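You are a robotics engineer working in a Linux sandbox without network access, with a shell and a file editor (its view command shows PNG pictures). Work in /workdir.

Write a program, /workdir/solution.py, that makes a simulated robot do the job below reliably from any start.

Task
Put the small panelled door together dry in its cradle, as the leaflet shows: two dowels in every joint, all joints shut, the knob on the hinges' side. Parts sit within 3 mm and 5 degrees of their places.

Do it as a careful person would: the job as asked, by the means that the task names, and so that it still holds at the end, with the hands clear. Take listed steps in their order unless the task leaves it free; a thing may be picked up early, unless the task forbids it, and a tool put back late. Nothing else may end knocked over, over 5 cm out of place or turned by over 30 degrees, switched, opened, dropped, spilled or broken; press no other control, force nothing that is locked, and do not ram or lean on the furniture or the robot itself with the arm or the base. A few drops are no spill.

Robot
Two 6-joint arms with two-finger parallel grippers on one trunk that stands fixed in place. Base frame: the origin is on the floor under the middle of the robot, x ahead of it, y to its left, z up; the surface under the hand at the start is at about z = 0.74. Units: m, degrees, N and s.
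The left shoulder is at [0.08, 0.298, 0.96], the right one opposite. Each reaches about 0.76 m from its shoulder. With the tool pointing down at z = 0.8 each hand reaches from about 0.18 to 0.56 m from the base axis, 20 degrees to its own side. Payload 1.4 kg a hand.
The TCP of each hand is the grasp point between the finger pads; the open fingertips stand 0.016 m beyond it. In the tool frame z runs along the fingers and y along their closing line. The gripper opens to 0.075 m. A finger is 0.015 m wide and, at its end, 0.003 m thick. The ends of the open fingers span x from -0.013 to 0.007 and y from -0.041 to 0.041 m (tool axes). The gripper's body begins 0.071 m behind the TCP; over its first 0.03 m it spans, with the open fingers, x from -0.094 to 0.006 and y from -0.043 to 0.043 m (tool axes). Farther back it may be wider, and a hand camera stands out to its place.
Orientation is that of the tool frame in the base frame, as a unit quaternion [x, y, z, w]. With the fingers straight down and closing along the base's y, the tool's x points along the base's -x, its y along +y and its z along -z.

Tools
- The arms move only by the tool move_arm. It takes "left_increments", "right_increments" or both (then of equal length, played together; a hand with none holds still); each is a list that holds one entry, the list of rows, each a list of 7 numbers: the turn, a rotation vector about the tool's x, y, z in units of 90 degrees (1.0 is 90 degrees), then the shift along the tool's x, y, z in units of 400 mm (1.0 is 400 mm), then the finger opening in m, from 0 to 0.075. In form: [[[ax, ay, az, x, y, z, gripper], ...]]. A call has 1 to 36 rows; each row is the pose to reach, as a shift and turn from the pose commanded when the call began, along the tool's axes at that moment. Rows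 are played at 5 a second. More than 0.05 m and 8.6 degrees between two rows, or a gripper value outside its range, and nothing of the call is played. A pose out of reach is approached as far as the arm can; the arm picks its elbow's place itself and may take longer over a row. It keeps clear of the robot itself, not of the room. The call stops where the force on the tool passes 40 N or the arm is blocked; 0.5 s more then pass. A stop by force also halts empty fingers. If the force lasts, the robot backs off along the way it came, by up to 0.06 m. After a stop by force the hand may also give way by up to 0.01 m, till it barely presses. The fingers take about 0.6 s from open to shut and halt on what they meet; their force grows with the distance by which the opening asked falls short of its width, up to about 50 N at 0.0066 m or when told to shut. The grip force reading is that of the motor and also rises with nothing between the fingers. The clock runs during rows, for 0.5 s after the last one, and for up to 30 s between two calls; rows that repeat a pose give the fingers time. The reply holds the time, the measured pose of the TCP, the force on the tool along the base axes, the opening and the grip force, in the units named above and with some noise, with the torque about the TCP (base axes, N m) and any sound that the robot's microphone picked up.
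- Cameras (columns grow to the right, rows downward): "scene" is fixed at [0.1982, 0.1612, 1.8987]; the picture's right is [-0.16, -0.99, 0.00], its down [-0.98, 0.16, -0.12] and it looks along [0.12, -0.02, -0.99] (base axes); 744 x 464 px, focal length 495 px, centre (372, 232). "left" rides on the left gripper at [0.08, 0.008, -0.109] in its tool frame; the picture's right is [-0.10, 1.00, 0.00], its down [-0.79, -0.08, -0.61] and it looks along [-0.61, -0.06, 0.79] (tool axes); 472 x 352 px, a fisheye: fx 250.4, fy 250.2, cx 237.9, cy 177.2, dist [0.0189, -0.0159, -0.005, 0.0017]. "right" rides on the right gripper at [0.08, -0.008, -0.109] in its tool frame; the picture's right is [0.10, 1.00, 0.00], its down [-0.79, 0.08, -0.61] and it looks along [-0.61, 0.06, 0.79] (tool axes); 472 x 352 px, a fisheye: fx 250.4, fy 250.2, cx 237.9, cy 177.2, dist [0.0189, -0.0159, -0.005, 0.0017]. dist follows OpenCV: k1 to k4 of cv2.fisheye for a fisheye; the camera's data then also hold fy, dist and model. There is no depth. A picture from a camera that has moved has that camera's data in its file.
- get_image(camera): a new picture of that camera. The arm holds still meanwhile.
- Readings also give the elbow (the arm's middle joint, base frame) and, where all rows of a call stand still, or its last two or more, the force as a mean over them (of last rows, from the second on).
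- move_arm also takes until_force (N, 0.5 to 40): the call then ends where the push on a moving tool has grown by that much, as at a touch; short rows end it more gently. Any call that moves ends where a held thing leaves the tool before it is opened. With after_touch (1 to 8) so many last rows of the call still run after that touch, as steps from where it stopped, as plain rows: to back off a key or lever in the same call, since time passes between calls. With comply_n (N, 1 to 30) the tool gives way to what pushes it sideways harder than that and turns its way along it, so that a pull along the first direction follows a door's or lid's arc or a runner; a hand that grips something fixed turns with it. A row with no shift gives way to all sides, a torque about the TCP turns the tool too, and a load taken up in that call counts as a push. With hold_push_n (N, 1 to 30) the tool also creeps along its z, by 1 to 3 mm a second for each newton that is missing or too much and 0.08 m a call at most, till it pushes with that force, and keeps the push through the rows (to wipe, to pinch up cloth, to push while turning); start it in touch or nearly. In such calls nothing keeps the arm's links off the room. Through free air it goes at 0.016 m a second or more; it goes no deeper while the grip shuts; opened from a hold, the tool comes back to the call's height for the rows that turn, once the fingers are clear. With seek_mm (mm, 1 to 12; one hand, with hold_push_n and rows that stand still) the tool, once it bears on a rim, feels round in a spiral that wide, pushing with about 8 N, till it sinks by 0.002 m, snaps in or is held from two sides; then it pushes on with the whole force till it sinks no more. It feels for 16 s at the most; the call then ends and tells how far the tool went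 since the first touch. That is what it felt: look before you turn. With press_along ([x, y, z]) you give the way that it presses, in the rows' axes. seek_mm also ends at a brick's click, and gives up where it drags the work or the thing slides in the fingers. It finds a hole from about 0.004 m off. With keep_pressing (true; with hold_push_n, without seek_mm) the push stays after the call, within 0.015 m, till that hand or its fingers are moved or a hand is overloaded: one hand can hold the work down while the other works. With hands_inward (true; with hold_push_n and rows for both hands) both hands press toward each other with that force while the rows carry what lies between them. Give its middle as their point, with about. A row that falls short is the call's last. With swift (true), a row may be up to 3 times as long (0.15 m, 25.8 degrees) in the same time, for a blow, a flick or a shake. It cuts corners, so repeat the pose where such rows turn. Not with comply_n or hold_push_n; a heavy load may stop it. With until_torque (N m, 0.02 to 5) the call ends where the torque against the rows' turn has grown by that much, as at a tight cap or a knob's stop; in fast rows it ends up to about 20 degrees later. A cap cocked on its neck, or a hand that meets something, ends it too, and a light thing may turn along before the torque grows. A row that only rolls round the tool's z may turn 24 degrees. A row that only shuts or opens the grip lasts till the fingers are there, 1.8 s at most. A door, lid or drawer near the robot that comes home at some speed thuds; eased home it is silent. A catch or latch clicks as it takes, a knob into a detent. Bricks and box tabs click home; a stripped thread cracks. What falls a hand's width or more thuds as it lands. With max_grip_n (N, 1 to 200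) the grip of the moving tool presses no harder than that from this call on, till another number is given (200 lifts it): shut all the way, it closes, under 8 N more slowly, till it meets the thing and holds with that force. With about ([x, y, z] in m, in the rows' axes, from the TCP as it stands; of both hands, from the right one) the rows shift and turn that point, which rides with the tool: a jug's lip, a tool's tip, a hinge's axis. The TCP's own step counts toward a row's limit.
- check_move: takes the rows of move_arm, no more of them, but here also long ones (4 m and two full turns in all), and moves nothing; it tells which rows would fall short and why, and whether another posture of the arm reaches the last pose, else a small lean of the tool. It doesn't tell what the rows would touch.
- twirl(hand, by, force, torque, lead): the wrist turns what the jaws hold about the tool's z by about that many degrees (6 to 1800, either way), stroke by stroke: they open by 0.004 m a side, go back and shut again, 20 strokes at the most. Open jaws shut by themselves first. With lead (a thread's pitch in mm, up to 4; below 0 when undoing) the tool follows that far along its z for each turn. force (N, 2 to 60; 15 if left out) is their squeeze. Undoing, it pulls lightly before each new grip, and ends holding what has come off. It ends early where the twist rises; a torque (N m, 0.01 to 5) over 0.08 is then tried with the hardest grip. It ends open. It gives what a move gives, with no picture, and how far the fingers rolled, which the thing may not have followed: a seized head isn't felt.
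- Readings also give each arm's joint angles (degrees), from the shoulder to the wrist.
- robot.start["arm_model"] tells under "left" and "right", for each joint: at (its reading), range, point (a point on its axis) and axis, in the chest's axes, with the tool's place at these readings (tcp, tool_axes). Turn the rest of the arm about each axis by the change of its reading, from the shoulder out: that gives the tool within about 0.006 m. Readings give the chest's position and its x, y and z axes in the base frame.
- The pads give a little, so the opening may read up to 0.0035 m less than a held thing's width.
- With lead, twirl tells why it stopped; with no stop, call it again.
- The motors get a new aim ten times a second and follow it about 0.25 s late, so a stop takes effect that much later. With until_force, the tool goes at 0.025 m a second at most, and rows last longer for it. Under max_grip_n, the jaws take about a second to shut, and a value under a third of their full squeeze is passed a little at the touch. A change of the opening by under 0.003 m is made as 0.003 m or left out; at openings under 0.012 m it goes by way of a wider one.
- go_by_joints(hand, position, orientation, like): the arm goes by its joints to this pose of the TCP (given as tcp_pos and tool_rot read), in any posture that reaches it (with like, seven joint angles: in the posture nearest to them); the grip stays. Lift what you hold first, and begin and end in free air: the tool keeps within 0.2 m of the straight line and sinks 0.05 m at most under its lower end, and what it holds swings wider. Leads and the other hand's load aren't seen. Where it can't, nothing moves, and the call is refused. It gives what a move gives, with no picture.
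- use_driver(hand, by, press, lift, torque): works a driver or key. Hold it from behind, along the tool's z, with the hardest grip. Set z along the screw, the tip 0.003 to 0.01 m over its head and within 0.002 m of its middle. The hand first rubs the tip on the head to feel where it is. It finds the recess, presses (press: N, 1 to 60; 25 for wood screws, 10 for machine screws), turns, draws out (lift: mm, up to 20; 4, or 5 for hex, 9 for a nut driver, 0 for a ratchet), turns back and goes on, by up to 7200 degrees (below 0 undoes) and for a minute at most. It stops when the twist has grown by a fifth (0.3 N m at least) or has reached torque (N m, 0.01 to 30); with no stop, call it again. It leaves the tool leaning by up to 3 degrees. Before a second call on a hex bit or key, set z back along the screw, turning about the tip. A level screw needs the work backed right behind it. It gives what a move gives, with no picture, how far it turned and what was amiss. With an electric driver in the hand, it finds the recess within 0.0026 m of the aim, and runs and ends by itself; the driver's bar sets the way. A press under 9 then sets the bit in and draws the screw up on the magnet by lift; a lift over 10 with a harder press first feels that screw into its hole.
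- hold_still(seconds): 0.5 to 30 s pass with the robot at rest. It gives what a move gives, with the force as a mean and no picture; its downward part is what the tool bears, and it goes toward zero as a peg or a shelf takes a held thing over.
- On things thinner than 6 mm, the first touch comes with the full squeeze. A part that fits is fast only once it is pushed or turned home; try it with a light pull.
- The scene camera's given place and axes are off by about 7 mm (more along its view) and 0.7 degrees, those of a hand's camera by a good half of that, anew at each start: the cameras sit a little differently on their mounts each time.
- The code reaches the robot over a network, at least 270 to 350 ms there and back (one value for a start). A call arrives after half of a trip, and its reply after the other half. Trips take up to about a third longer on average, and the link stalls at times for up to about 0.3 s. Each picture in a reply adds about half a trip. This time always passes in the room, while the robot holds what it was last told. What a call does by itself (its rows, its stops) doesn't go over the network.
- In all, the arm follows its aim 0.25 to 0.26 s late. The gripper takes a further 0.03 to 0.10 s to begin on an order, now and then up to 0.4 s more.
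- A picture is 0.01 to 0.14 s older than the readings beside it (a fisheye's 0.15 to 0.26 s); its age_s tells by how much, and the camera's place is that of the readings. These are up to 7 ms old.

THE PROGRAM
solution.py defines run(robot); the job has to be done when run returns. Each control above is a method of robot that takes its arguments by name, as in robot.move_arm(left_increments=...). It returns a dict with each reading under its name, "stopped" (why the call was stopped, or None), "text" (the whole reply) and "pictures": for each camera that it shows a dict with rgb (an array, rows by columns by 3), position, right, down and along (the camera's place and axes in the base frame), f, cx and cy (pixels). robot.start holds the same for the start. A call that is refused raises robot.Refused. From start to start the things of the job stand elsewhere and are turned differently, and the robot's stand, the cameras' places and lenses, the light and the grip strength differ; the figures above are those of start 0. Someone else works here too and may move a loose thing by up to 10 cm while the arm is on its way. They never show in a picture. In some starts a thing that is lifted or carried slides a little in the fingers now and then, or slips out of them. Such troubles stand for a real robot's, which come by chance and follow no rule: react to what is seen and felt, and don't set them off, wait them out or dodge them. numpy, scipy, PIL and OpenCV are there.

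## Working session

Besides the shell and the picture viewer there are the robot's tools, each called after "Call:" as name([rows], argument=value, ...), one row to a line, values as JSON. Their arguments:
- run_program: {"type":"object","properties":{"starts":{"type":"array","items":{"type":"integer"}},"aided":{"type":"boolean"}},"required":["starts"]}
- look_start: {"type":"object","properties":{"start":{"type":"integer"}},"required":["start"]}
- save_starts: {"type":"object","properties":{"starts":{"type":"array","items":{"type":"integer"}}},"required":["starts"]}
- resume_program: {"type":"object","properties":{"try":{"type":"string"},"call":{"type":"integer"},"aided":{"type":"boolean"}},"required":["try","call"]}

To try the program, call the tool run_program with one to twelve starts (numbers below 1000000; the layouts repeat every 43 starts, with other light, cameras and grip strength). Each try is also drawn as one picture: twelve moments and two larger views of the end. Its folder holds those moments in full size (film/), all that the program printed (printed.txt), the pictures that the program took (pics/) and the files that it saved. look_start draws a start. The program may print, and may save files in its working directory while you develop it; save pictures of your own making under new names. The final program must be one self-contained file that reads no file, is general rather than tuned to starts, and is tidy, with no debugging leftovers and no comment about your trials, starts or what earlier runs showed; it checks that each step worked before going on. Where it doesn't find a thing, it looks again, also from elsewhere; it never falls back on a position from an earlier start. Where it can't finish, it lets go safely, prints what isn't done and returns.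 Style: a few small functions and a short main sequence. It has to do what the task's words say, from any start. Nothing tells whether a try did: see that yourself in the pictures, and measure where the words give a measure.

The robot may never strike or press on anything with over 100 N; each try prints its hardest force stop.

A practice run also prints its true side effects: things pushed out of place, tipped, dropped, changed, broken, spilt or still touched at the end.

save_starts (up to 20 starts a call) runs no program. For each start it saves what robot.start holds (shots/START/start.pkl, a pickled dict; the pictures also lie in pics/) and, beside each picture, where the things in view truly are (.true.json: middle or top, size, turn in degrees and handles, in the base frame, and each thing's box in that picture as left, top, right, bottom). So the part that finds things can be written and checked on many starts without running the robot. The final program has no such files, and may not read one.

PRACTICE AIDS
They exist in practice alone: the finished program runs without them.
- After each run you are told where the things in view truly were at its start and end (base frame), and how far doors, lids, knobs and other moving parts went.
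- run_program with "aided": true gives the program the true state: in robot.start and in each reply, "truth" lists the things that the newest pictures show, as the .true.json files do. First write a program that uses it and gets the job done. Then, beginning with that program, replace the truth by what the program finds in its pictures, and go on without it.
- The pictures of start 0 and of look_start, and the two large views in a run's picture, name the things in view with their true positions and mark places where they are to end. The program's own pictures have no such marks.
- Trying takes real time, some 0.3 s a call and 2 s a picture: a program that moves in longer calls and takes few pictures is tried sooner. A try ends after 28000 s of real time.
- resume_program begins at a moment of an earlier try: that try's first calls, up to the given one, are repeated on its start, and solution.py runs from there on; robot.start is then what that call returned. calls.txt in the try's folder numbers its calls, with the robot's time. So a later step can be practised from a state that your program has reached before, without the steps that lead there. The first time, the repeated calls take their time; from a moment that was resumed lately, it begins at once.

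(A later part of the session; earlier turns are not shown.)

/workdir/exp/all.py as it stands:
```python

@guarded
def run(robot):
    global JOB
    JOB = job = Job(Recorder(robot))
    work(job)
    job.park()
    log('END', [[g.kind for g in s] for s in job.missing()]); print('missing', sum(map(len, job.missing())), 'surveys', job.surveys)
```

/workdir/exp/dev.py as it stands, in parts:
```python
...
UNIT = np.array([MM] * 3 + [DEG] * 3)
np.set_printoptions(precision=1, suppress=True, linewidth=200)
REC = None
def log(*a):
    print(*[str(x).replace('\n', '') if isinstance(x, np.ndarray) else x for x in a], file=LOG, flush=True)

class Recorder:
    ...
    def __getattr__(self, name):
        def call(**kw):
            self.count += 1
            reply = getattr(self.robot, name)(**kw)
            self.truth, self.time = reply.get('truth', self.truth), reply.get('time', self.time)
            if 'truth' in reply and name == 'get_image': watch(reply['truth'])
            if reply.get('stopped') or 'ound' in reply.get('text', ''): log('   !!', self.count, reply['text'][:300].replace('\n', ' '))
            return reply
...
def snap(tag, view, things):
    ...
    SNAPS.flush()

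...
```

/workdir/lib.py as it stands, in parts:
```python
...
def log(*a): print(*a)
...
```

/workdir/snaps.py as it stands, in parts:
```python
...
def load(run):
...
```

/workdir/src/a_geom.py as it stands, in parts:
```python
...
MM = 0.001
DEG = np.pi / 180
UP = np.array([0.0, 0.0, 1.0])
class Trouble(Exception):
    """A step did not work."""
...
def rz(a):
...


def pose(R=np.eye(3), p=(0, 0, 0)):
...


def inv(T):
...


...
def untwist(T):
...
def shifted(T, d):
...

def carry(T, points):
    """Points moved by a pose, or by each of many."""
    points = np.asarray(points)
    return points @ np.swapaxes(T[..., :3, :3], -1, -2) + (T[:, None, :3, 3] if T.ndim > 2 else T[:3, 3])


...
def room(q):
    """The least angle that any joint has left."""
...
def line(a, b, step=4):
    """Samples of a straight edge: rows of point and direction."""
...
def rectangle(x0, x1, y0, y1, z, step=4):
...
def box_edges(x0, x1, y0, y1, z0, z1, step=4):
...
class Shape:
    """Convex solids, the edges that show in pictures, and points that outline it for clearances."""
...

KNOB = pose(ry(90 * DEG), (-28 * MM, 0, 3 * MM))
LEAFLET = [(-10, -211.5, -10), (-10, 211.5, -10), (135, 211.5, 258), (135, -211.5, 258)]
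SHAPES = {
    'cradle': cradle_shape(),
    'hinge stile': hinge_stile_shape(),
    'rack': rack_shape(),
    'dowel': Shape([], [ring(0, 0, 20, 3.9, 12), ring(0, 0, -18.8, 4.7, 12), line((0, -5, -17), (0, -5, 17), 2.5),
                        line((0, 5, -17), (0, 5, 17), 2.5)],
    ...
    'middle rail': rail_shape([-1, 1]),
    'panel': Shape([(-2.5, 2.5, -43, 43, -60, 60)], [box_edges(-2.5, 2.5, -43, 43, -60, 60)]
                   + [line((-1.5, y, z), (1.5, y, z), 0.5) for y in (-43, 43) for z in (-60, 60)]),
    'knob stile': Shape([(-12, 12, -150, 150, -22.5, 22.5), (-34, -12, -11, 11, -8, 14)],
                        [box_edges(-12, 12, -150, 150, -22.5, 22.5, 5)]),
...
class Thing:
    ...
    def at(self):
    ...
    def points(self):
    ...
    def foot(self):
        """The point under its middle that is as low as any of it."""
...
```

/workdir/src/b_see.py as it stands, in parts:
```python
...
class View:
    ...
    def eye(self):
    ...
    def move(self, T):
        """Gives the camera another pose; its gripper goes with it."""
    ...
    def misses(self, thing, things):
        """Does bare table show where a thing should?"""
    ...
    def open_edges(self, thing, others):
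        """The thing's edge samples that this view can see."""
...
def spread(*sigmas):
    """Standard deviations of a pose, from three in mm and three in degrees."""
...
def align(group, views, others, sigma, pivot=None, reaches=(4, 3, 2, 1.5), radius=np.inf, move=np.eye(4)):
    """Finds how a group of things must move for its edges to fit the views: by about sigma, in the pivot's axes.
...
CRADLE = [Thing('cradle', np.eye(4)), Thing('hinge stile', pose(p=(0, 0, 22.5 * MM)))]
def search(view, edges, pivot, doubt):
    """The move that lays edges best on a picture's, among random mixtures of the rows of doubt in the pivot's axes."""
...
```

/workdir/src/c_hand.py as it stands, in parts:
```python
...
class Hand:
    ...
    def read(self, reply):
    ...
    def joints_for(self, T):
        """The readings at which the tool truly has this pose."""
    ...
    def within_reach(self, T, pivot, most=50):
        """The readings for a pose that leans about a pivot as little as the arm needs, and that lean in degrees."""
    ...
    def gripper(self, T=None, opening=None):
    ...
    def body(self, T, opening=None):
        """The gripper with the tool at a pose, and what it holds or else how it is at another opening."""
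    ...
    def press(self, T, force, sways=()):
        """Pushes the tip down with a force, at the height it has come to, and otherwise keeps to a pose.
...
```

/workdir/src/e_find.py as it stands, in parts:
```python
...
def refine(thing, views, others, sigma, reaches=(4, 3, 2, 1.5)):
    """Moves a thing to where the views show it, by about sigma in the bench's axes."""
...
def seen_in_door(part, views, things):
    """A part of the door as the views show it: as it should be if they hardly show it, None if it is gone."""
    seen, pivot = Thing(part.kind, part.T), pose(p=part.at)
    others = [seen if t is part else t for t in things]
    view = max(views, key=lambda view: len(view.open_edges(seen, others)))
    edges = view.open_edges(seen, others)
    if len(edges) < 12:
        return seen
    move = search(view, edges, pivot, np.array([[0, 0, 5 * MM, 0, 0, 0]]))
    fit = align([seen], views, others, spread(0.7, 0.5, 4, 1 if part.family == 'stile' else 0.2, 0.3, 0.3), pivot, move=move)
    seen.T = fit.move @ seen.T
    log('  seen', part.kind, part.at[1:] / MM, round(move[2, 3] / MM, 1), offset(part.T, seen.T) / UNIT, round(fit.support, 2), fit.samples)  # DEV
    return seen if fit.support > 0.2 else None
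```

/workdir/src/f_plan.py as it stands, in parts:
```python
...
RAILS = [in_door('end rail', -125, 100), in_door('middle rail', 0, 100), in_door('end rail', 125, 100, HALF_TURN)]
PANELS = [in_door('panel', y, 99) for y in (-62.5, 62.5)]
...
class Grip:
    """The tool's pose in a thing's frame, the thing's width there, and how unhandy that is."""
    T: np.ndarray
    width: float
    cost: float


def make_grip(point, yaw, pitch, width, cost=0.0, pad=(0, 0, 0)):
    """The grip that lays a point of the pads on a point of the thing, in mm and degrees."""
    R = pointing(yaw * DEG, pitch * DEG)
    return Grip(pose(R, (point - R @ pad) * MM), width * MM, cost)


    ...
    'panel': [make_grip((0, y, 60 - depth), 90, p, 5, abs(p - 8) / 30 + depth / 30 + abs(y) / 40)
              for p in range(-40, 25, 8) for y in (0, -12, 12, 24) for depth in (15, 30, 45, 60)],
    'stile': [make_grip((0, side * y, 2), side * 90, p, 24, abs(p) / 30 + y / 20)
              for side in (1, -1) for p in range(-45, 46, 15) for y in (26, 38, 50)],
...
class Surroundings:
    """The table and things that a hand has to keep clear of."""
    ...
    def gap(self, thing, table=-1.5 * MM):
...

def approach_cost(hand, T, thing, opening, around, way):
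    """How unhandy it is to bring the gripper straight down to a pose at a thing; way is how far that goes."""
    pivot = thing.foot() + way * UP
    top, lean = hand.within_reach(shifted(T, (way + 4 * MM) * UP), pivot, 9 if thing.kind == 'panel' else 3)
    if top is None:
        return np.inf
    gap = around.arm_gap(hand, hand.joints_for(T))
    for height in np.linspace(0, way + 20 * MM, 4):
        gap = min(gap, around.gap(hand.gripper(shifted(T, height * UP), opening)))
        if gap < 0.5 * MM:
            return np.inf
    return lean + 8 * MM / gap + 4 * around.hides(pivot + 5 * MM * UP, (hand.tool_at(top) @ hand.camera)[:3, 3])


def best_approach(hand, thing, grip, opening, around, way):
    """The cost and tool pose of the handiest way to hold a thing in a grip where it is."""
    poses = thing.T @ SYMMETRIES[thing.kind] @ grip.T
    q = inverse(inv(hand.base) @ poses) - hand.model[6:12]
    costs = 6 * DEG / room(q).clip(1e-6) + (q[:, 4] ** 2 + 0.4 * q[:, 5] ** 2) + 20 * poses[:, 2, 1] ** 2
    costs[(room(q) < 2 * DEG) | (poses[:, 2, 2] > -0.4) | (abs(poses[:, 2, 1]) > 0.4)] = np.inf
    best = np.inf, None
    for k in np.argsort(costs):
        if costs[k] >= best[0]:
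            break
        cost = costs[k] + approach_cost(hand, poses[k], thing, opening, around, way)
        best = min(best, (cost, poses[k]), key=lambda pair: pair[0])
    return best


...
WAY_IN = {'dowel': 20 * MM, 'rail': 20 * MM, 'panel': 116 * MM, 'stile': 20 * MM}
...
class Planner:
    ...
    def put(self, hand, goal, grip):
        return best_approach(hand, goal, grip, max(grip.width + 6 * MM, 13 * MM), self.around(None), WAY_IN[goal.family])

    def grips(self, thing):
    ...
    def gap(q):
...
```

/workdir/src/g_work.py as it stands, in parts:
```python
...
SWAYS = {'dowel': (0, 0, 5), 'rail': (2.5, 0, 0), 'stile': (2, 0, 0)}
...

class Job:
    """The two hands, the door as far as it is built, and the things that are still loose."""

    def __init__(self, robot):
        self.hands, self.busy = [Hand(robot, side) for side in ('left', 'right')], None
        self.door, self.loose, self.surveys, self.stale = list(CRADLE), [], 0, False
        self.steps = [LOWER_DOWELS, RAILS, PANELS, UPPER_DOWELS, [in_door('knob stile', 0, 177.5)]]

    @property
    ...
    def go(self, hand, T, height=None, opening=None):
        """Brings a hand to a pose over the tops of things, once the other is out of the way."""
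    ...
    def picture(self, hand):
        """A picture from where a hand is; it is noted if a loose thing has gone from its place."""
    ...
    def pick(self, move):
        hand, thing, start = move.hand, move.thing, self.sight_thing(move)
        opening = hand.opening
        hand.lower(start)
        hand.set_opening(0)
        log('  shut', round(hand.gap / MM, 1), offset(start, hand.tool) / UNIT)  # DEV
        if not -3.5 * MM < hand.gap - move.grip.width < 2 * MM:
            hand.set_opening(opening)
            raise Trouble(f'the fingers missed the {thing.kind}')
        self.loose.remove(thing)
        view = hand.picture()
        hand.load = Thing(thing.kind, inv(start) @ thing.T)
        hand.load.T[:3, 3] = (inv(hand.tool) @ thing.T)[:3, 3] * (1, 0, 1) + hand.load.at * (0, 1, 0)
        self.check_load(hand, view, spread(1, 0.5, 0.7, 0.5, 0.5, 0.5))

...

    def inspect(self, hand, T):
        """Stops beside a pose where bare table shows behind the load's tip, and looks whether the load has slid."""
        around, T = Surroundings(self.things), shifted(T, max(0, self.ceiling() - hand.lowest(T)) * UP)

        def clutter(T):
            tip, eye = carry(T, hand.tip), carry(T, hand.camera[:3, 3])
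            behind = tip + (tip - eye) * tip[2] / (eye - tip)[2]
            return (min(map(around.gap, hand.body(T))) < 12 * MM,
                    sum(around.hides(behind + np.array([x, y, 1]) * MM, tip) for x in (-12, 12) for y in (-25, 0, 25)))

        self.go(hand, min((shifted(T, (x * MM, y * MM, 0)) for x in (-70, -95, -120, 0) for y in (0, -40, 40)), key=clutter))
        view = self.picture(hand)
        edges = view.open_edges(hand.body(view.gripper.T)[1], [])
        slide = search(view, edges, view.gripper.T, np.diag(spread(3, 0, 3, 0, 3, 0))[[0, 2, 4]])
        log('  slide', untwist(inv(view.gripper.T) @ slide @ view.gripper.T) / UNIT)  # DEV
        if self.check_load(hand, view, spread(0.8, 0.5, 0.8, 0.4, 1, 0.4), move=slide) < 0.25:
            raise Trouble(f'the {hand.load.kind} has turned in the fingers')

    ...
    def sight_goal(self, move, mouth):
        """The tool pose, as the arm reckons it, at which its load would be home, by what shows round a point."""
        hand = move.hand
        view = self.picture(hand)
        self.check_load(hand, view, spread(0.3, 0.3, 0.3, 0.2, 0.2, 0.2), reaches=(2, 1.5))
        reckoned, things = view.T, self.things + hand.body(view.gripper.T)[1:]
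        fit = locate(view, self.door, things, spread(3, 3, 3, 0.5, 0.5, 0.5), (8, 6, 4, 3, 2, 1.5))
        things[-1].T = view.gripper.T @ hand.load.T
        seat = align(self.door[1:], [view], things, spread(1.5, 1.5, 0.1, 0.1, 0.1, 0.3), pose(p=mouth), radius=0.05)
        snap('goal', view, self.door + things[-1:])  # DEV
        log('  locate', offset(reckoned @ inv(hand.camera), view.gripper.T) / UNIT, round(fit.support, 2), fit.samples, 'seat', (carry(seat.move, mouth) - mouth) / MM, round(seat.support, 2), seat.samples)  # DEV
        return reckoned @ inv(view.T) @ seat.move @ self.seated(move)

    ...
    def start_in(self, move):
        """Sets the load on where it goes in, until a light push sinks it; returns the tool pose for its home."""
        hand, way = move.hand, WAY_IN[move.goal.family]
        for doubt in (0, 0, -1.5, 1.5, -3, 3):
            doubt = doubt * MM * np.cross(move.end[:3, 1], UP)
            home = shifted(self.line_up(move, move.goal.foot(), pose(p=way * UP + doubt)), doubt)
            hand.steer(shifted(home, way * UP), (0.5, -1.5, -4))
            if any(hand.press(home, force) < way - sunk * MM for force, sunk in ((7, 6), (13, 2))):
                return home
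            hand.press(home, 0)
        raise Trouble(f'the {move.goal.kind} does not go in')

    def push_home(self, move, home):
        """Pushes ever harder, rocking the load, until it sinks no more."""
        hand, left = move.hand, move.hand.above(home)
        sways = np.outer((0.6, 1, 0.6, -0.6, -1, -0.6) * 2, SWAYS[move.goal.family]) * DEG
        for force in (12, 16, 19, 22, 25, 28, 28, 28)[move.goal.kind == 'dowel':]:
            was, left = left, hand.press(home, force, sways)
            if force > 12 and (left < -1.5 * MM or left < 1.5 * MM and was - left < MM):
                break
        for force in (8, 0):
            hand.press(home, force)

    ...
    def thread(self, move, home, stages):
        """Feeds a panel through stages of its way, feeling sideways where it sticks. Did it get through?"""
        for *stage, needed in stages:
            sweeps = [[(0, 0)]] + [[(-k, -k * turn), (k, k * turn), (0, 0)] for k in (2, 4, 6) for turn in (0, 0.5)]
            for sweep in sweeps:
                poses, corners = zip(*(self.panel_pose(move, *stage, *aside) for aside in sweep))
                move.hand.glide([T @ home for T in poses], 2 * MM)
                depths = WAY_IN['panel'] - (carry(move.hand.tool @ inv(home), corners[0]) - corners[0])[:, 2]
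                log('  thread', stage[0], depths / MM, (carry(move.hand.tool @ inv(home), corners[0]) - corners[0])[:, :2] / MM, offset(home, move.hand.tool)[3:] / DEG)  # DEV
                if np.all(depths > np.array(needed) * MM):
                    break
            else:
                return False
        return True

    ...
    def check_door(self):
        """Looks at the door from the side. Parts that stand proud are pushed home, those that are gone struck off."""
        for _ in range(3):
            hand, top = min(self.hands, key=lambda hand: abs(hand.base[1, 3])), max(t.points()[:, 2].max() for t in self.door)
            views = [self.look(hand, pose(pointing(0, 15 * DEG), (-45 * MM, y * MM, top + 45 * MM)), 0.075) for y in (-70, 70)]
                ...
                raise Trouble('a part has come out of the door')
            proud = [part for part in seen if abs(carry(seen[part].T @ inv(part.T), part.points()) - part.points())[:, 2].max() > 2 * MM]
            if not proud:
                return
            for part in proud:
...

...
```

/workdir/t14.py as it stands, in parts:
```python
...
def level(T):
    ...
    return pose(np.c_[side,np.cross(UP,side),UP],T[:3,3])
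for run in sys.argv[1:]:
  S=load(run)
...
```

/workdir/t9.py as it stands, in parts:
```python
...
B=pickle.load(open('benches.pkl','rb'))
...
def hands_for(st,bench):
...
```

View /workdir/v/m.png

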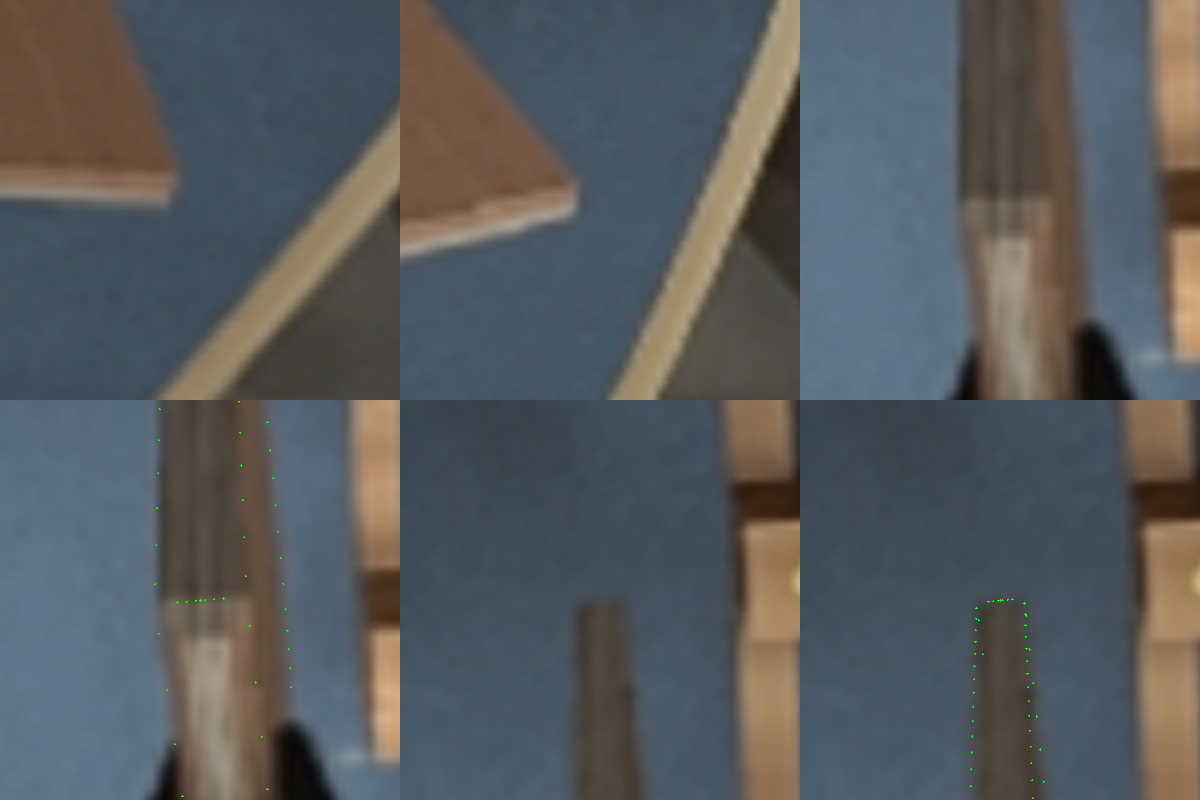

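```bash
cd /workdir; cat > t15.py <<'E'
from snaps import *
from t14 import level
def panel(h,w):
    a,b=2.5-w,43-w
    return Shape([(-2.5, 2.5, -43, 43, h-60, 60-h),(-a,a,-b,b,-60,60)], [box_edges(-2.5, 2.5, -43, 43, h-60, 60-h)]+[rectangle(-a,a,-b,b,z) for z in(-60,60)]
                   + [line((-1.2, s*y, t*z), (1.2, s*y, t*z), 0.5) for y,z in ((43,60-h),(b,60)) for s in(1,-1) for t in (1,-1)])
SS=[load(r) for r in ('035_start4','035_start6')]
for h,w in ((2,1.2),(1.5,1.2),(2.5,1.2),(2,1.5),(3,1.5)):
  SHAPES['panel']=panel(h,w); print(h,w)
  for S in SS:
    for i,d in enumerate(S):
      if d['tag']=='hover' and d['T'][0].kind=='panel' and d['call']<640 and S[i+2]['tag']=='load':
        t=Thing('panel',d['T'][0].T.copy()); t.T[2,3]=.066+(t.T[2,3]-.065)*0
        stand=Thing('stand',pose(t.T[:3,:3],(*t.at[:2],.014)))
        f1=refine(t,[d['v']],[stand],spread(4,4,2,.3,.3,4),(4,3,2,1.5)); z=t.at[2]
        p=S[i+1]; held=Thing('panel',p['T'][0].T@inv(d['T'][0].T)@t.T)
        f2=align([held],[p['v']],[stand],spread(1,.5,.5,.5,.5,.5),level(p['v'].gripper.T)); held.T=f2.move@held.T
        v=S[i+2]['v']; held.T=v.gripper.T@inv(p['v'].gripper.T)@held.T
        piv=level(v.gripper.T); e=v.open_edges(held,[])
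        mv=search(v,e,piv,np.diag(spread(.7,0,6,0,2.5,0))[[0,2,4]])
        f=align([held],[v],[],spread(.5,.5,5,.4,1.5,.4),piv,move=mv); held.T=f.move@held.T
        print('  ',i,'z %.1f'%(z/MM),(untwist(inv(piv)@f.move@piv)/UNIT)[[0,2,4]].round(1),np.round([f1.support,f2.support,f.support],2),'tilt %.1f'%(np.arccos(abs(held.T[2,2]))/DEG),'dz %.1f'%((held.at[2]-S[i+2]['T'][0].at[2])/MM))
E
sed -i 's/^for run in sys.argv\[1:\]:/for run in sys.argv[1:]*(__name__=="__main__"):/' t14.py; python t15.py
```

```text
2 1.2
   101 z 64.5 [-0.1 -5.5 -2.5] [0.51 0.48 0.74] tilt 9.4 dz -3.8
   118 z 65.1 [-0.1 -0.1  0.2] [0.47 0.42 0.7 ] tilt 7.0 dz -0.4
   96 z 65.1 [-0.3 -9.2  1.5] [0.51 0.44 0.75] tilt 5.9 dz -6.2
   103 z 65.7 [-0.1  0.2 -0.1] [0.63 0.64 0.72] tilt 7.8 dz -0.2
1.5 1.2
   101 z 65.2 [ 0.1 -4.9 -2.6] [0.54 0.45 0.68] tilt 9.6 dz -2.8
   118 z 65.9 [-0.   0.  -0.2] [0.49 0.39 0.68] tilt 7.4 dz 0.4
   96 z 65.5 [-0.3 -9.   1.4] [0.56 0.43 0.68] tilt 6.0 dz -5.7
   103 z 66.2 [-0.1  0.3 -0.3] [0.63 0.65 0.73] tilt 8.1 dz 0.2
2.5 1.2
   101 z 64.1 [-0.1 -6.1 -2.3] [0.54 0.53 0.74] tilt 9.1 dz -4.5
   118 z 64.7 [-0.1 -0.4  0.5] [0.48 0.47 0.68] tilt 6.6 dz -0.8
   96 z 64.7 [-0.3 -9.3  1.6] [0.54 0.45 0.74] tilt 5.8 dz -6.8
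   103 z 65.5 [-0.1 -0.   0.2] [0.64 0.64 0.71] tilt 7.4 dz -0.5
2 1.5
   101 z 64.9 [-0.1 -5.6 -2.4] [0.45 0.47 0.71] tilt 9.4 dz -3.7
   118 z 65.6 [-0.2 -0.1  0.2] [0.46 0.44 0.65] tilt 7.0 dz 0.0
   96 z 65.7 [-0.3 -9.4  1.6] [0.57 0.39 0.67] tilt 5.9 dz -5.9
   103 z 66.2 [-0.1  0.2 -0.2] [0.61 0.6  0.73] tilt 7.9 dz 0.3
3 1.5
   101 z 64.1 [-0.1 -6.2 -2.1] [0.45 0.53 0.71] tilt 8.7 dz -4.5
   118 z 64.8 [-0.2 -0.6  0.8] [0.48 0.45 0.66] tilt 6.3 dz -0.9
   96 z 66.1 [-0.3 -8.   1.4] [0.54 0.47 0.68] tilt 5.9 dz -4.2
   103 z 65.4 [-0.2 -0.2  0.5] [0.59 0.59 0.7 ] tilt 7.1 dz -0.6
```

```bash
cd /workdir; python - <<'E'
import re
def sub(f,a,b):
    s=open(f).read(); assert s.count(a)==1,(f,a,s.count(a)); open(f,'w').write(s.replace(a,b))
sub('src/a_geom.py',"""    'panel': Shape([(-2.5, 2.5, -43, 43, -60, 60)], [box_edges(-2.5, 2.5, -43, 43, -60, 60)]
                   + [line((-1.5, y, z), (1.5, y, z), 0.5) for y in (-43, 43) for z in (-60, 60)]),
""","""    'panel': panel_shape(),
""")
sub('src/a_geom.py',"""KNOB = pose(""","""def panel_shape():
    \"\"\"A board that is chamfered round its upper and lower ends.\"\"\"
    boxes = [(-2.5, 2.5, -43, 43, -58, 58), (-1.3, 1.3, -41.8, 41.8, -60, 60)]
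    corners = [line((-1.2, y, z), (1.2, y, z), 0.5) for b in boxes for y in b[2:4] for z in b[4:]]
    return Shape(boxes, [box_edges(*boxes[0])] + [rectangle(*boxes[1][:4], z) for z in (-60, 60)] + corners)


KNOB = pose(""")
sub('src/a_geom.py',"""def carry(T, points):""","""def levelled(T):
    \"\"\"The upright pose at the same place whose y has the same heading.\"\"\"
    return pose(rz(np.arctan2(-T[0, 1], T[1, 1])), T[:3, 3])


def carry(T, points):""")
s=open('src/g_work.py').read()
a=s.index("        self.check_load(hand, view, spread(1, 0.5, 0.7"); b=s.index("    def inspect(")
s=s[:a]+'''        self.check_load(hand, view, spread(1, 0.5, 0.5, 0.5, 0.5, 0.5), np.inf)

    def check_load(self, hand, view, sigma, margin):
        """Notes how the thing sits in the fingers. It is taken to have slid if that fits the view better by a margin."""
        held, pivot = hand.body(view.gripper.T)[1], levelled(view.gripper.T)
        fit = align([held], [view], self.things, sigma, pivot, (3, 2, 1.5))
        slide = search(view, view.open_edges(held, self.things), pivot, np.diag(spread(0.7, 0, 6, 0, 2.5, 0))[[0, 2, 4]])
        slid = align([held], [view], self.things, spread(0.5, 0.5, 5, 0.4, 1.5, 0.4), pivot, move=slide)
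        log('  load', untwist(inv(pivot) @ fit.move @ pivot) / UNIT, round(fit.support, 2), fit.samples, 'slid', (untwist(inv(pivot) @ slid.move @ pivot) / UNIT)[[0, 2, 4]], round(slid.support, 2), 'SLID' * bool(slid.support > fit.support + margin))  # DEV
        fit = slid if slid.support > fit.support + margin else fit
        hand.load.T = inv(view.gripper.T) @ fit.move @ held.T
        snap('load', view, hand.body(view.gripper.T)[1:])  # DEV
        return fit.support

'''+s[b:]
a=s.index("        view = self.picture(hand)\n        edges = view.open_edges(hand.body"); b=s.index("            raise Trouble(f'the {hand.load.kind} has turned")
s=s[:a]+"        if self.check_load(hand, self.picture(hand), spread(0.5, 0.5, 0.8, 0.4, 1, 0.4), 0.02) < 0.25:\n"+s[b:]
open('src/g_work.py','w').write(s)
sub('src/g_work.py',"self.check_load(hand, view, spread(0.3, 0.3, 0.3, 0.2, 0.2, 0.2), reaches=(2, 1.5))","self.check_load(hand, view, spread(0.3, 0.3, 0.3, 0.2, 0.2, 0.2), 0.12)")
E
cat > t16.py <<'E'
# replays check_load on the snaps of runs
from snaps import *
import lib
class H: pass
for run in sys.argv[1:]:
  S=load(run); load_=None; n=0
  for i,d in enumerate(S):
    if d['tag']=='hover': n=0
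    if d['tag']=='load' and d['call']<680:
        v=d['v']; g=v.gripper.T; n+=1
        if n==1: G=inv(g)@d['T'][0].T; continue
        held=Thing(d['T'][0].kind,g@G); pivot=levelled(g); others=S[i+1]['T'][:-1] if S[i+1]['tag']=='goal' else []
        at_goal=S[i+1]['tag']=='goal'
        fit=align([held],[v],others,spread(.3,.3,.3,.2,.2,.2) if at_goal else spread(0.5, 0.5, 0.8, 0.4, 1, 0.4),pivot,(3,2,1.5))
        slide = search(v, v.open_edges(held, others), pivot, np.diag(spread(0.7, 0, 6, 0, 2.5, 0))[[0, 2, 4]])
        slid = align([held], [v], others, spread(0.5, 0.5, 5, 0.4, 1.5, 0.4), pivot, move=slide)
        m=(untwist(inv(pivot) @ slid.move @ pivot) / UNIT)[[0,2,4]]; take=slid.support>fit.support+(.12 if at_goal else .02)
        if abs(m).max()>1.5 or take: print(i,held.kind,'goal'*at_goal,m.round(1),round(fit.support,2),round(slid.support,2),'TAKEN'*bool(take))
        G=inv(g)@(slid if take else fit).move@held.T
E
python t16.py 035_start4 035_start6
```

```text
27 dowel  [-0.1  0.2  1.2] 0.74 0.78 TAKEN
35 dowel goal [ 0.1 13.7  0.2] 0.42 0.25 
42 dowel goal [-0.1 -0.2  2.9] 0.53 0.47 
49 dowel goal [ 0.2 19.1 -0.2] 0.68 0.29 
67 dowel  [-0.   0.2 -0. ] 0.8 0.84 TAKEN
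94 middle rail  [-0.4 -6.1 -0.7] 0.6 0.82 TAKEN
103 panel  [ 0.1 -3.3 -2.9] 0.65 0.74 TAKEN
106 panel goal [-0.2 -1.7  1.9] 0.5 0.52 
109 panel goal [-0.  -2.  -0.6] 0.52 0.49 
111 panel goal [-0.2 -2.1  2.6] 0.55 0.53 
116 panel goal [-0.2 -2.6  3.1] 0.51 0.53 
120 panel  [ 0.   1.9 -0.2] 0.6 0.67 TAKEN
123 panel goal [-0.3 -2.5  3.4] 0.45 0.42 
128 panel goal [-0.1 -2.1  2.6] 0.44 0.43 
133 panel goal [-0.2 -3.1  3.7] 0.44 0.44 
27 dowel  [-0.   3.6  0.5] 0.81 0.57 
28 dowel goal [-0.   3.8  0.7] 0.76 0.51 
51 dowel goal [-0.  -7.3  0.3] 0.69 0.36 
58 dowel goal [0.  4.6 0.1] 0.64 0.45 
82 middle rail  [-0.7 -7.8 -0.7] 0.44 0.79 TAKEN
89 end rail  [-0.2 -4.6 -1.3] 0.55 0.77 TAKEN
98 panel  [-0.3 -7.5  1.2] 0.57 0.73 TAKEN
101 panel goal [-0.2 -1.6  2.8] 0.53 0.46 
105 panel  [ 0.   2.3 -0.6] 0.7 0.73 TAKEN
```

```bash
cd /workdir; cat > t17.py <<'E'
from snaps import *
import lib
for run in sys.argv[1:]:
  S=load(run); D=[d for d in S if d['tag']=='door' and d['call']>560][:8]
  for a,b in zip(D[::2],D[1::2]):
    T=a['T']
    for p in T:
        if p.kind=='panel': seen_in_door(p,[a['v'],b['v']],T); print('     misses',[bool(d['v'].misses(p,T)) for d in(a,b)],end='')
E
python t17.py 035_start6 035_start4
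```

```text
  seen panel [62.5 99. ] 0.7 [-1.48 -0.51  2.17  0.01 -0.32 -0.1 ] 0.52 227
     misses [False, False]  seen panel [-62.5  99. ] -1.4 [ 0.78 -0.01 -0.19  0.06  0.11 -0.1 ] 0.57 209
     misses [False, False]  seen panel [62.5 99. ] -0.9 [-0.12 -1.53  0.75  0.18 -0.05  0.07] 0.53 221
     misses [False, False]  seen panel [-62.5  99. ] 0.9 [-0.03  0.11  0.55  0.   -0.05 -0.26] 0.6 208
     misses [False, False]  seen panel [62.5 99. ] 0.7 [-1.42 -0.99  2.15  0.06 -0.3  -0.04] 0.55 227
     misses [False, False]  seen panel [-62.5  99. ] -1.4 [ 0.34  0.08  0.13 -0.    0.03 -0.21] 0.6 209
     misses [False, False]  seen panel [62.5 99. ] 0.7 [-0.24  0.37  0.87  0.01 -0.08 -0.1 ] 0.57 227
     misses [False, False]  seen panel [-62.5  99. ] -1.4 [-0.12  0.2   0.61 -0.03 -0.06 -0.17] 0.54 212
     misses [False, False]  seen panel [-62.5  99. ] -1.8 [ 0.66  0.67 -0.61 -0.18  0.12 -0.03] 0.41 212
     misses [False, False]  seen panel [62.5 99. ] 1.0 [-0.9  -1.1   1.69  0.12 -0.2   0.05] 0.37 227
     misses [False, False]  seen panel [-62.5  99. ] -1.9 [ 0.88  0.57 -0.88 -0.12  0.16 -0.02] 0.4 212
     misses [False, False]  seen panel [-62.5  99. ] -1.8 [ 0.65  0.53 -0.62 -0.05  0.11 -0.11] 0.36 212
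     misses [False, False]  seen panel [-62.5  99. ] -2.0 [ 0.9   0.41 -0.97 -0.08  0.16 -0.01] 0.38 209
     misses [False, False]
```

```bash
cd /workdir; cat > t18.py <<'E'
from t9 import *
for st in map(int,sys.argv[1:]):
  bench=pose(p=(*B[st][:2,3],.74)); H=hands_for(st,bench)
  for goal in PANELS:
   for other in (0,1):
    fixed=[*CRADLE,Thing('trunk',inv(bench)),*RAILS]+[p for p in PANELS if p is not goal]*other; around=Surroundings(fixed); o=[]
    for early in (0,15,30):
      res=[]
      for h,yaw,p,y,d in product(H,(90,270),range(-40,65,8),(-24,-12,0,12,24),(15,30,45,53,60)):
        g=make_grip((0,y,60-d),yaw,p,5); T=goal.T@g.T
        top,lean=h.within_reach(shifted(T,.12*UP),goal.foot()+.116*UP,16)
        if top is None or room(h.joints_for(T))<2*DEG: continue
        res.append((lean,h,T,yaw,p,y,d))
      for lean,h,T,yaw,p,y,d in sorted(res,key=lambda r:(r[0],abs(r[4]-8)/30+r[6]/30+abs(r[5])/40)):
        if Surroundings([Thing('panel',goal.T)]).gap(Thing('gripper',T,11))<.001: continue
        if min(around.gap(h.gripper(shifted(T,z*MM*UP),.013)) for z in (early,early+20))>.002:
            o.append('%s%d lean %4.1f p%3d y%3d d%2d'%(h.side[0],yaw,lean,p,y,d)); break
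      else: o.append('none')
    print(st,'%5.1f'%(goal.at[1]/MM),other,' | '.join(o),flush=True)
E
(OMP_NUM_THREADS=1 python t18.py 3 26 9 > v/a.txt &  OMP_NUM_THREADS=1 python t18.py 32 36 13 > v/b.txt; wait); cat v/a.txt v/b.txt
```

```text
3 -62.5 0 r90 lean  0.0 p 64 y 12 d15 | r90 lean  0.0 p 64 y  0 d15 | r90 lean  0.0 p 64 y  0 d15
3 -62.5 1 r90 lean  0.0 p 64 y 12 d15 | r90 lean  0.0 p 64 y  0 d15 | r90 lean  0.0 p 64 y  0 d15
3  62.5 0 l270 lean  0.0 p 64 y-12 d15 | l270 lean  0.0 p 64 y  0 d15 | l270 lean  0.0 p 64 y  0 d15
3  62.5 1 l270 lean  0.0 p 64 y-12 d15 | l270 lean  0.0 p 64 y  0 d15 | l270 lean  0.0 p 64 y  0 d15
26 -62.5 0 r90 lean  1.5 p 64 y 12 d15 | r90 lean  0.0 p 64 y-12 d15 | r90 lean  0.0 p 64 y-12 d15
26 -62.5 1 r90 lean  1.5 p 64 y 12 d15 | r90 lean  0.0 p 64 y-12 d15 | r90 lean  0.0 p 64 y-12 d15
26  62.5 0 l270 lean  3.5 p 40 y-12 d45 | l270 lean  3.5 p 40 y-12 d45 | l90 lean  3.0 p-40 y-24 d15
26  62.5 1 l270 lean  3.5 p 40 y-12 d45 | l270 lean  3.5 p 40 y-12 d45 | l90 lean  3.0 p-40 y-24 d15
9 -62.5 0 l270 lean  4.5 p 40 y-12 d30 | r90 lean  2.0 p 64 y-24 d15 | l270 lean  0.0 p 64 y-24 d15
9 -62.5 1 r90 lean  4.5 p 64 y 12 d15 | r90 lean  2.0 p 64 y-24 d15 | l90 lean  0.5 p-40 y-24 d15
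9  62.5 0 l270 lean  5.0 p 16 y 12 d60 | l270 lean  5.0 p 16 y 12 d60 | l270 lean  5.0 p 16 y  0 d60
9  62.5 1 l270 lean  5.0 p 16 y 12 d60 | l270 lean  5.0 p 16 y 12 d60 | l270 lean  5.0 p 16 y  0 d60
32 -62.5 0 r90 lean  1.0 p 64 y 12 d15 | r90 lean  0.0 p 64 y 12 d30 | r90 lean  0.0 p 64 y 24 d15
32 -62.5 1 r90 lean  1.0 p 64 y 12 d15 | r90 lean  0.0 p 64 y 12 d30 | r90 lean  0.0 p 64 y 24 d15
32  62.5 0 l270 lean  0.0 p 64 y-12 d15 | l270 lean  0.0 p 64 y  0 d15 | l270 lean  0.0 p 64 y  0 d15
32  62.5 1 l270 lean  0.0 p 64 y-12 d15 | l270 lean  0.0 p 64 y  0 d15 | l270 lean  0.0 p 64 y  0 d15
36 -62.5 0 r90 lean  3.0 p 64 y 12 d15 | r90 lean  1.0 p 64 y-24 d15 | l270 lean  0.0 p 64 y-24 d15
36 -62.5 1 r90 lean  3.0 p 64 y 12 d15 | r90 lean  1.0 p 64 y-24 d15 | r90 lean  0.0 p 64 y-24 d30
36  62.5 0 l270 lean  4.5 p 40 y-12 d45 | l270 lean  4.5 p 40 y-12 d45 | l90 lean  4.5 p-32 y-12 d30
36  62.5 1 l270 lean  4.5 p 40 y-12 d45 | l270 lean  4.5 p 40 y-12 d45 | l90 lean  4.5 p-32 y-12 d30
13 -62.5 0 r90 lean  0.0 p 48 y  0 d15 | l90 lean  0.0 p-24 y  0 d15 | l90 lean  0.0 p-24 y  0 d15
13 -62.5 1 r90 lean  0.0 p 48 y  0 d15 | l90 lean  0.0 p-24 y  0 d15 | l90 lean  0.0 p-24 y  0 d15
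13  62.5 0 l270 lean  0.0 p 40 y  0 d15 | l90 lean  0.0 p-24 y  0 d15 | l90 lean  0.0 p-24 y  0 d15
13  62.5 1 l270 lean  0.0 p 40 y  0 d15 | l90 lean  0.0 p-24 y  0 d15 | l90 lean  0.0 p-24 y  0 d15
```

```bash
cd /workdir; python - <<'E'
s=open('t18.py').read()
s=s.replace("g=make_grip((0,y,60-d),yaw,p,5); T=goal.T@g.T","g=make_grip((0,y,60-d),yaw,p,5); T=goal.T@g.T\n        c=carry(inv(g.T@h.mount),np.array([0,-43*np.sign(180-yaw),-64])*MM)\n        if np.arctan2(-c[1],c[2])>38*DEG: continue")
s=s.replace("(-24,-12,0,12,24),(15,30,45,53,60)","(-24,-12,0,12,24),(15,30,40,48,55,60)").replace("for other in (0,1)","for other in (1,)").replace("(0,15,30)","(0,10,20,35)")
open('t18.py','w').write(s)
E
(OMP_NUM_THREADS=1 python t18.py 3 26 9 > v/a.txt &  OMP_NUM_THREADS=1 python t18.py 32 36 13 > v/b.txt; wait); cat v/a.txt v/b.txt
```

```text
3 -62.5 1 none | l90 lean  7.5 p-24 y-12 d15 | l90 lean  4.0 p-32 y  0 d15 | l90 lean  0.5 p-40 y 12 d15
3  62.5 1 l270 lean  4.5 p 32 y  0 d40 | l270 lean  4.0 p 32 y  0 d48 | l90 lean  3.0 p-32 y  0 d15 | l90 lean  0.5 p-40 y-24 d15
26 -62.5 1 l90 lean  9.0 p-16 y-24 d15 | l90 lean  6.0 p-24 y-12 d15 | l90 lean  3.0 p-32 y  0 d15 | l90 lean  0.5 p-40 y  0 d15
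26  62.5 1 l270 lean  5.0 p 32 y  0 d40 | l270 lean  4.5 p 32 y  0 d48 | l270 lean  4.5 p 32 y  0 d48 | l90 lean  3.0 p-40 y-24 d15
9 -62.5 1 l270 lean  7.5 p 24 y  0 d40 | l90 lean  5.0 p-24 y-12 d15 | l90 lean  3.0 p-32 y  0 d15 | l90 lean  0.5 p-40 y-24 d15
9  62.5 1 l270 lean  5.0 p 24 y  0 d55 | l270 lean  5.0 p 24 y  0 d55 | l270 lean  5.0 p 16 y  0 d60 | l90 lean  4.5 p-16 y-12 d48
32 -62.5 1 r90 lean  4.5 p 32 y  0 d40 | r90 lean  4.0 p 32 y  0 d48 | r270 lean  3.5 p-32 y 12 d15 | r270 lean  1.5 p-40 y 24 d15
32  62.5 1 none | r270 lean  6.5 p-24 y 12 d15 | r270 lean  3.0 p-32 y  0 d15 | r270 lean  0.0 p-40 y-12 d15
36 -62.5 1 none | l90 lean  6.5 p-24 y-12 d15 | l90 lean  4.0 p-32 y  0 d15 | l90 lean  1.5 p-40 y  0 d15
36  62.5 1 l270 lean  5.5 p 24 y  0 d55 | l270 lean  5.5 p 24 y  0 d55 | l270 lean  5.5 p 24 y  0 d55 | l90 lean  4.5 p-32 y-12 d30
13 -62.5 1 r90 lean  2.0 p 32 y  0 d40 | r90 lean  1.0 p 32 y  0 d48 | l90 lean  0.0 p-24 y  0 d15 | l90 lean  0.0 p-24 y  0 d15
13  62.5 1 l270 lean  0.0 p 24 y  0 d40 | l90 lean  0.0 p-24 y-12 d15 | l90 lean  0.0 p-24 y  0 d15 | l90 lean  0.0 p-24 y  0 d15
```

```bash
cd /workdir; cat > ed.py <<'E'
def sub(f,a,b):
    f='/workdir/src/'+f if '/' not in f else f
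    s=open(f).read(); assert s.count(a)==1,(f,a,s.count(a)); open(f,'w').write(s.replace(a,b))
def between(f,a,b,new):
    f='/workdir/src/'+f if '/' not in f else f
    s=open(f).read(); assert s.count(a)==1,(f,a,s.count(a)); i=s.index(a); j=s.index(b,i); open(f,'w').write(s[:i]+new+s[j:])
E
python - <<'E'
from ed import *
sub('f_plan.py','''    """The tool's pose in a thing's frame, the thing's width there, and how unhandy that is."""
    T: np.ndarray
    width: float
    cost: float
''','''    """The tool's pose in a thing's frame, the thing's width, how unhandy that is, and how short of home it lets go."""
    T: np.ndarray
    width: float
    cost: float
    short: float
''')
sub('f_plan.py','''cost=0.0, pad=(0, 0, 0)):''','''cost, pad=(0, 0, 0), short=0):''')
sub('f_plan.py','''width * MM, cost)''','''width * MM, cost, short * MM)''')
sub('f_plan.py','''              for p in range(-40, 25, 8) for y in (0, -12, 12, 24) for depth in (15, 30, 45, 60)],
''','''              for p in range(-16, 25, 8) for y in (0, -12, 12) for depth in (15, 30, 45, 55)]
    + [make_grip((0, 0, 20), 90, 32, 5, 2.5)]
    + [make_grip((0, y, 42), 90, p, 5, 3 + short / 10, short=short)
       for p, short in ((-24, 14), (-32, 24), (-40, 36)) for y in (0, -12, -24)],
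''')
sub('f_plan.py','''        return best_approach(hand, goal, grip, max(grip.width + 6 * MM, 13 * MM), self.around(None), WAY_IN[goal.family])''',
'''        return best_approach(hand, goal, grip, max(grip.width + 6 * MM, 13 * MM), self.around(None),
                             WAY_IN[goal.family], grip.short)''')
sub('f_plan.py','''def approach_cost(hand, T, thing, opening, around, way):
    """How unhandy it is to bring the gripper straight down to a pose at a thing; way is how far that goes."""''',
'''def approach_cost(hand, T, thing, opening, around, way, short):
    """How unhandy it is to bring the gripper straight down from a way above a pose at a thing to short of it."""''')
sub('f_plan.py','np.linspace(0, way + 20 * MM, 4)','np.linspace(short, way + 20 * MM, 4)')
sub('f_plan.py','def best_approach(hand, thing, grip, opening, around, way):','def best_approach(hand, thing, grip, opening, around, way, short=0.0):')
sub('f_plan.py','thing, opening, around, way)\n        best =','thing, opening, around, way, short)\n        best =')
sub('f_plan.py','''    costs[(room(q) < 2 * DEG)''','''    costs += ((-45 * DEG - q[:, 2]).clip(0) / (10 * DEG)) ** 2
    costs[(room(q) < 2 * DEG)''')
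sub('g_work.py','''        for *stage, needed in stages:
''','''        for depth, *stage, needed in stages:
            excess = max(0, depth - 120 + move.grip.short / MM)
            stage, needed = [depth - excess, *stage], np.subtract(needed, excess)
''')
sub('g_work.py',"np.all(depths > np.array(needed) * MM)","np.all(depths > needed * MM)")
sub('g_work.py','''            if any(hand.press(home, force) < way - sunk * MM for force, sunk in ((7, 6), (13, 2))):
                return home
''','''            if any(hand.press(home, force, sways(move) if force > 7 else ()) < way - sunk * MM
                   for force, sunk in ((7, 6), (13, 3), (16, 3), (19, 3))):
                return home
''')
sub('g_work.py','''        sways = np.outer((0.6, 1, 0.6, -0.6, -1, -0.6) * 2, SWAYS[move.goal.family]) * DEG
''','')
sub('g_work.py',"hand.press(home, force, sways)\n","hand.press(home, force, sways(move))\n")
sub('g_work.py','''class Job:''','''def sways(move):
    """The turns by which a part is rocked while it is pushed in."""
    return np.outer((0.6, 1, 0.6, -0.6, -1, -0.6) * 2, SWAYS[move.goal.family]) * DEG


class Job:''')
sub('g_work.py','''            proud = [part for part in seen if abs(carry(seen[part].T @ inv(part.T), part.points()) - part.points())[:, 2].max() > 2 * MM]
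''','''            proud = [part for part in seen
                     if (seen[part].points() - part.points())[:, 2].max() > (4 if part.kind == 'panel' else 2) * MM]
''')
sub('e_find.py','''    move = search(view, edges, pivot, np.array([[0, 0, 5 * MM, 0, 0, 0]]))
    fit = align([seen], views, others, spread(0.7, 0.5, 4, 1 if part.family == 'stile' else 0.2, 0.3, 0.3), pivot, move=move)
''','''    move = search(view, edges, pivot, np.array([[0, 0, (15 if part.kind == 'panel' else 5) * MM, 0, 0, 0]]))
    sigma = spread(0.5, 0.5, 10, 1 if part.family == 'stile' else 0.2, 0.2, 0.3)
    fit = max((align([seen], views, others, sigma, pivot, move=move) for move in (np.eye(4), move)),
              key=lambda fit: fit.support - 0.1 * (abs(fit.move[2, 3]) > 2 * MM))
''')
# dev caps
sub('/workdir/exp/dev.py','''            self.count += 1
''','''            self.count += 1
            if self.count > LIMIT: raise RuntimeError('call limit')
''')
sub('/workdir/exp/dev.py','REC = None\n','REC = None\nLIMIT = 1250\n')
E
sed -i 's/work(job)/work(job, 2)/' exp/all.py
python - <<'E'
import pickle,numpy as np
B=pickle.load(open('/workdir/benches.pkl','rb')); print([k for k in range(43) if k not in B])
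E
(OMP_NUM_THREADS=1 python t11.py 3 26 9 21 20 > v/a.txt &  OMP_NUM_THREADS=1 python t11.py 32 36 38 34 37 > v/b.txt; wait); cat v/a.txt v/b.txt; python t17.py 035_start6 | cut -c1-120 | head -4
```

```text
[15, 24, 29, 35]
 3 0.55  0.07 L3 L3 L3 R3 R3 L4 | L4 L1 ~eL1 R2 | L11(p+32d40) !!no panel is within reach | R5 R6 R8 !!no dowel is within reach | R15(p-30d20) 25s
26 0.55  0.12 L9 L4 L5 R8 R6 L5 | L2 L3 R3 | L12(p+24d45) !!no panel is within reach | L3 R6 R6 L7 | L8(p+45d20) 12s
 9 0.55  0.17 L5 L6 L3 L3 R9 L5 | L5 !!no rail is within reach | L11(p-40d18) L12(p+24d45) | R6 R10 L9 R13 | L8(p-30d20) 27s
21 0.39  0.04 R3 L12 R3 R3 L4 R3 | L1 L2 ~eL1 R1 | L3(p+8d15) L4(p+24d15) | R3 L4 R3 R3 | !!no stile is within reach 52s
20 0.39  0.10 R4 R4 L3 L3 L3 L3 | L1 L2 L2 | L3(p+8d15) L3(p+16d15) | R4 L3 R3 R7 | !!no stile is within reach 51s
32 0.55 -0.09 R3 R3 R3 L3 R3 R6 | R5 L2 ~eL3 R1 | R10(p+32d40) !!no panel is within reach | R3 R6 R4 R16 | R7(p-30d20) 18s
36 0.56  0.13 L5 R9 L3 L3 R6 R6 | L3 L3 L9 | L12(p-40d18) L12(p+24d45) | L4 R5 L7 R11 | L16(p+45d20) 13s
38 0.55  0.12 L5 R5 R6 R6 L5 L6 | L3 L1 ~eL5 L3 | L12(p+24d45) L22(p-16d15) | R5 R6 L6 R11 | L8(p+45d20) 17s
34 0.39  0.11 L4 L3 L3 L4 L3 L3 | L1 L2 L4 | L3(p+8d15) L4(p+16d15) | R4 L3 R3 R3 | !!no stile is within reach 45s
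37 0.40  0.13 L3 L4 R3 R10 L3 L3 | L1 L2 L2 | L3(p+16d15) L3(p+8d15) | R3 R3 L4 R5 | ~kR4(p-0d20) L4(p-0d20) 53s
  seen panel [62.5 99. ] 0.7 [-0.    0.53  0.61 -0.02 -0.02 -0.11] 0.55 227
     misses [False, False]  seen panel [-62.5  99. ] -1.4 [ 0.15  0.09  0.46 -0.04  0.01 -0.14] 0.57 209
     misses [False, False]  seen panel [62.5 99. ] -0.9 [-0.06 -1.5   0.66  0.18 -0.02  0.07] 0.52 221
     misses [False, False]  seen panel [-62.5  99. ] -1.6 [-0.03  0.1   0.52 -0.   -0.02 -0.25] 0.6 208
```

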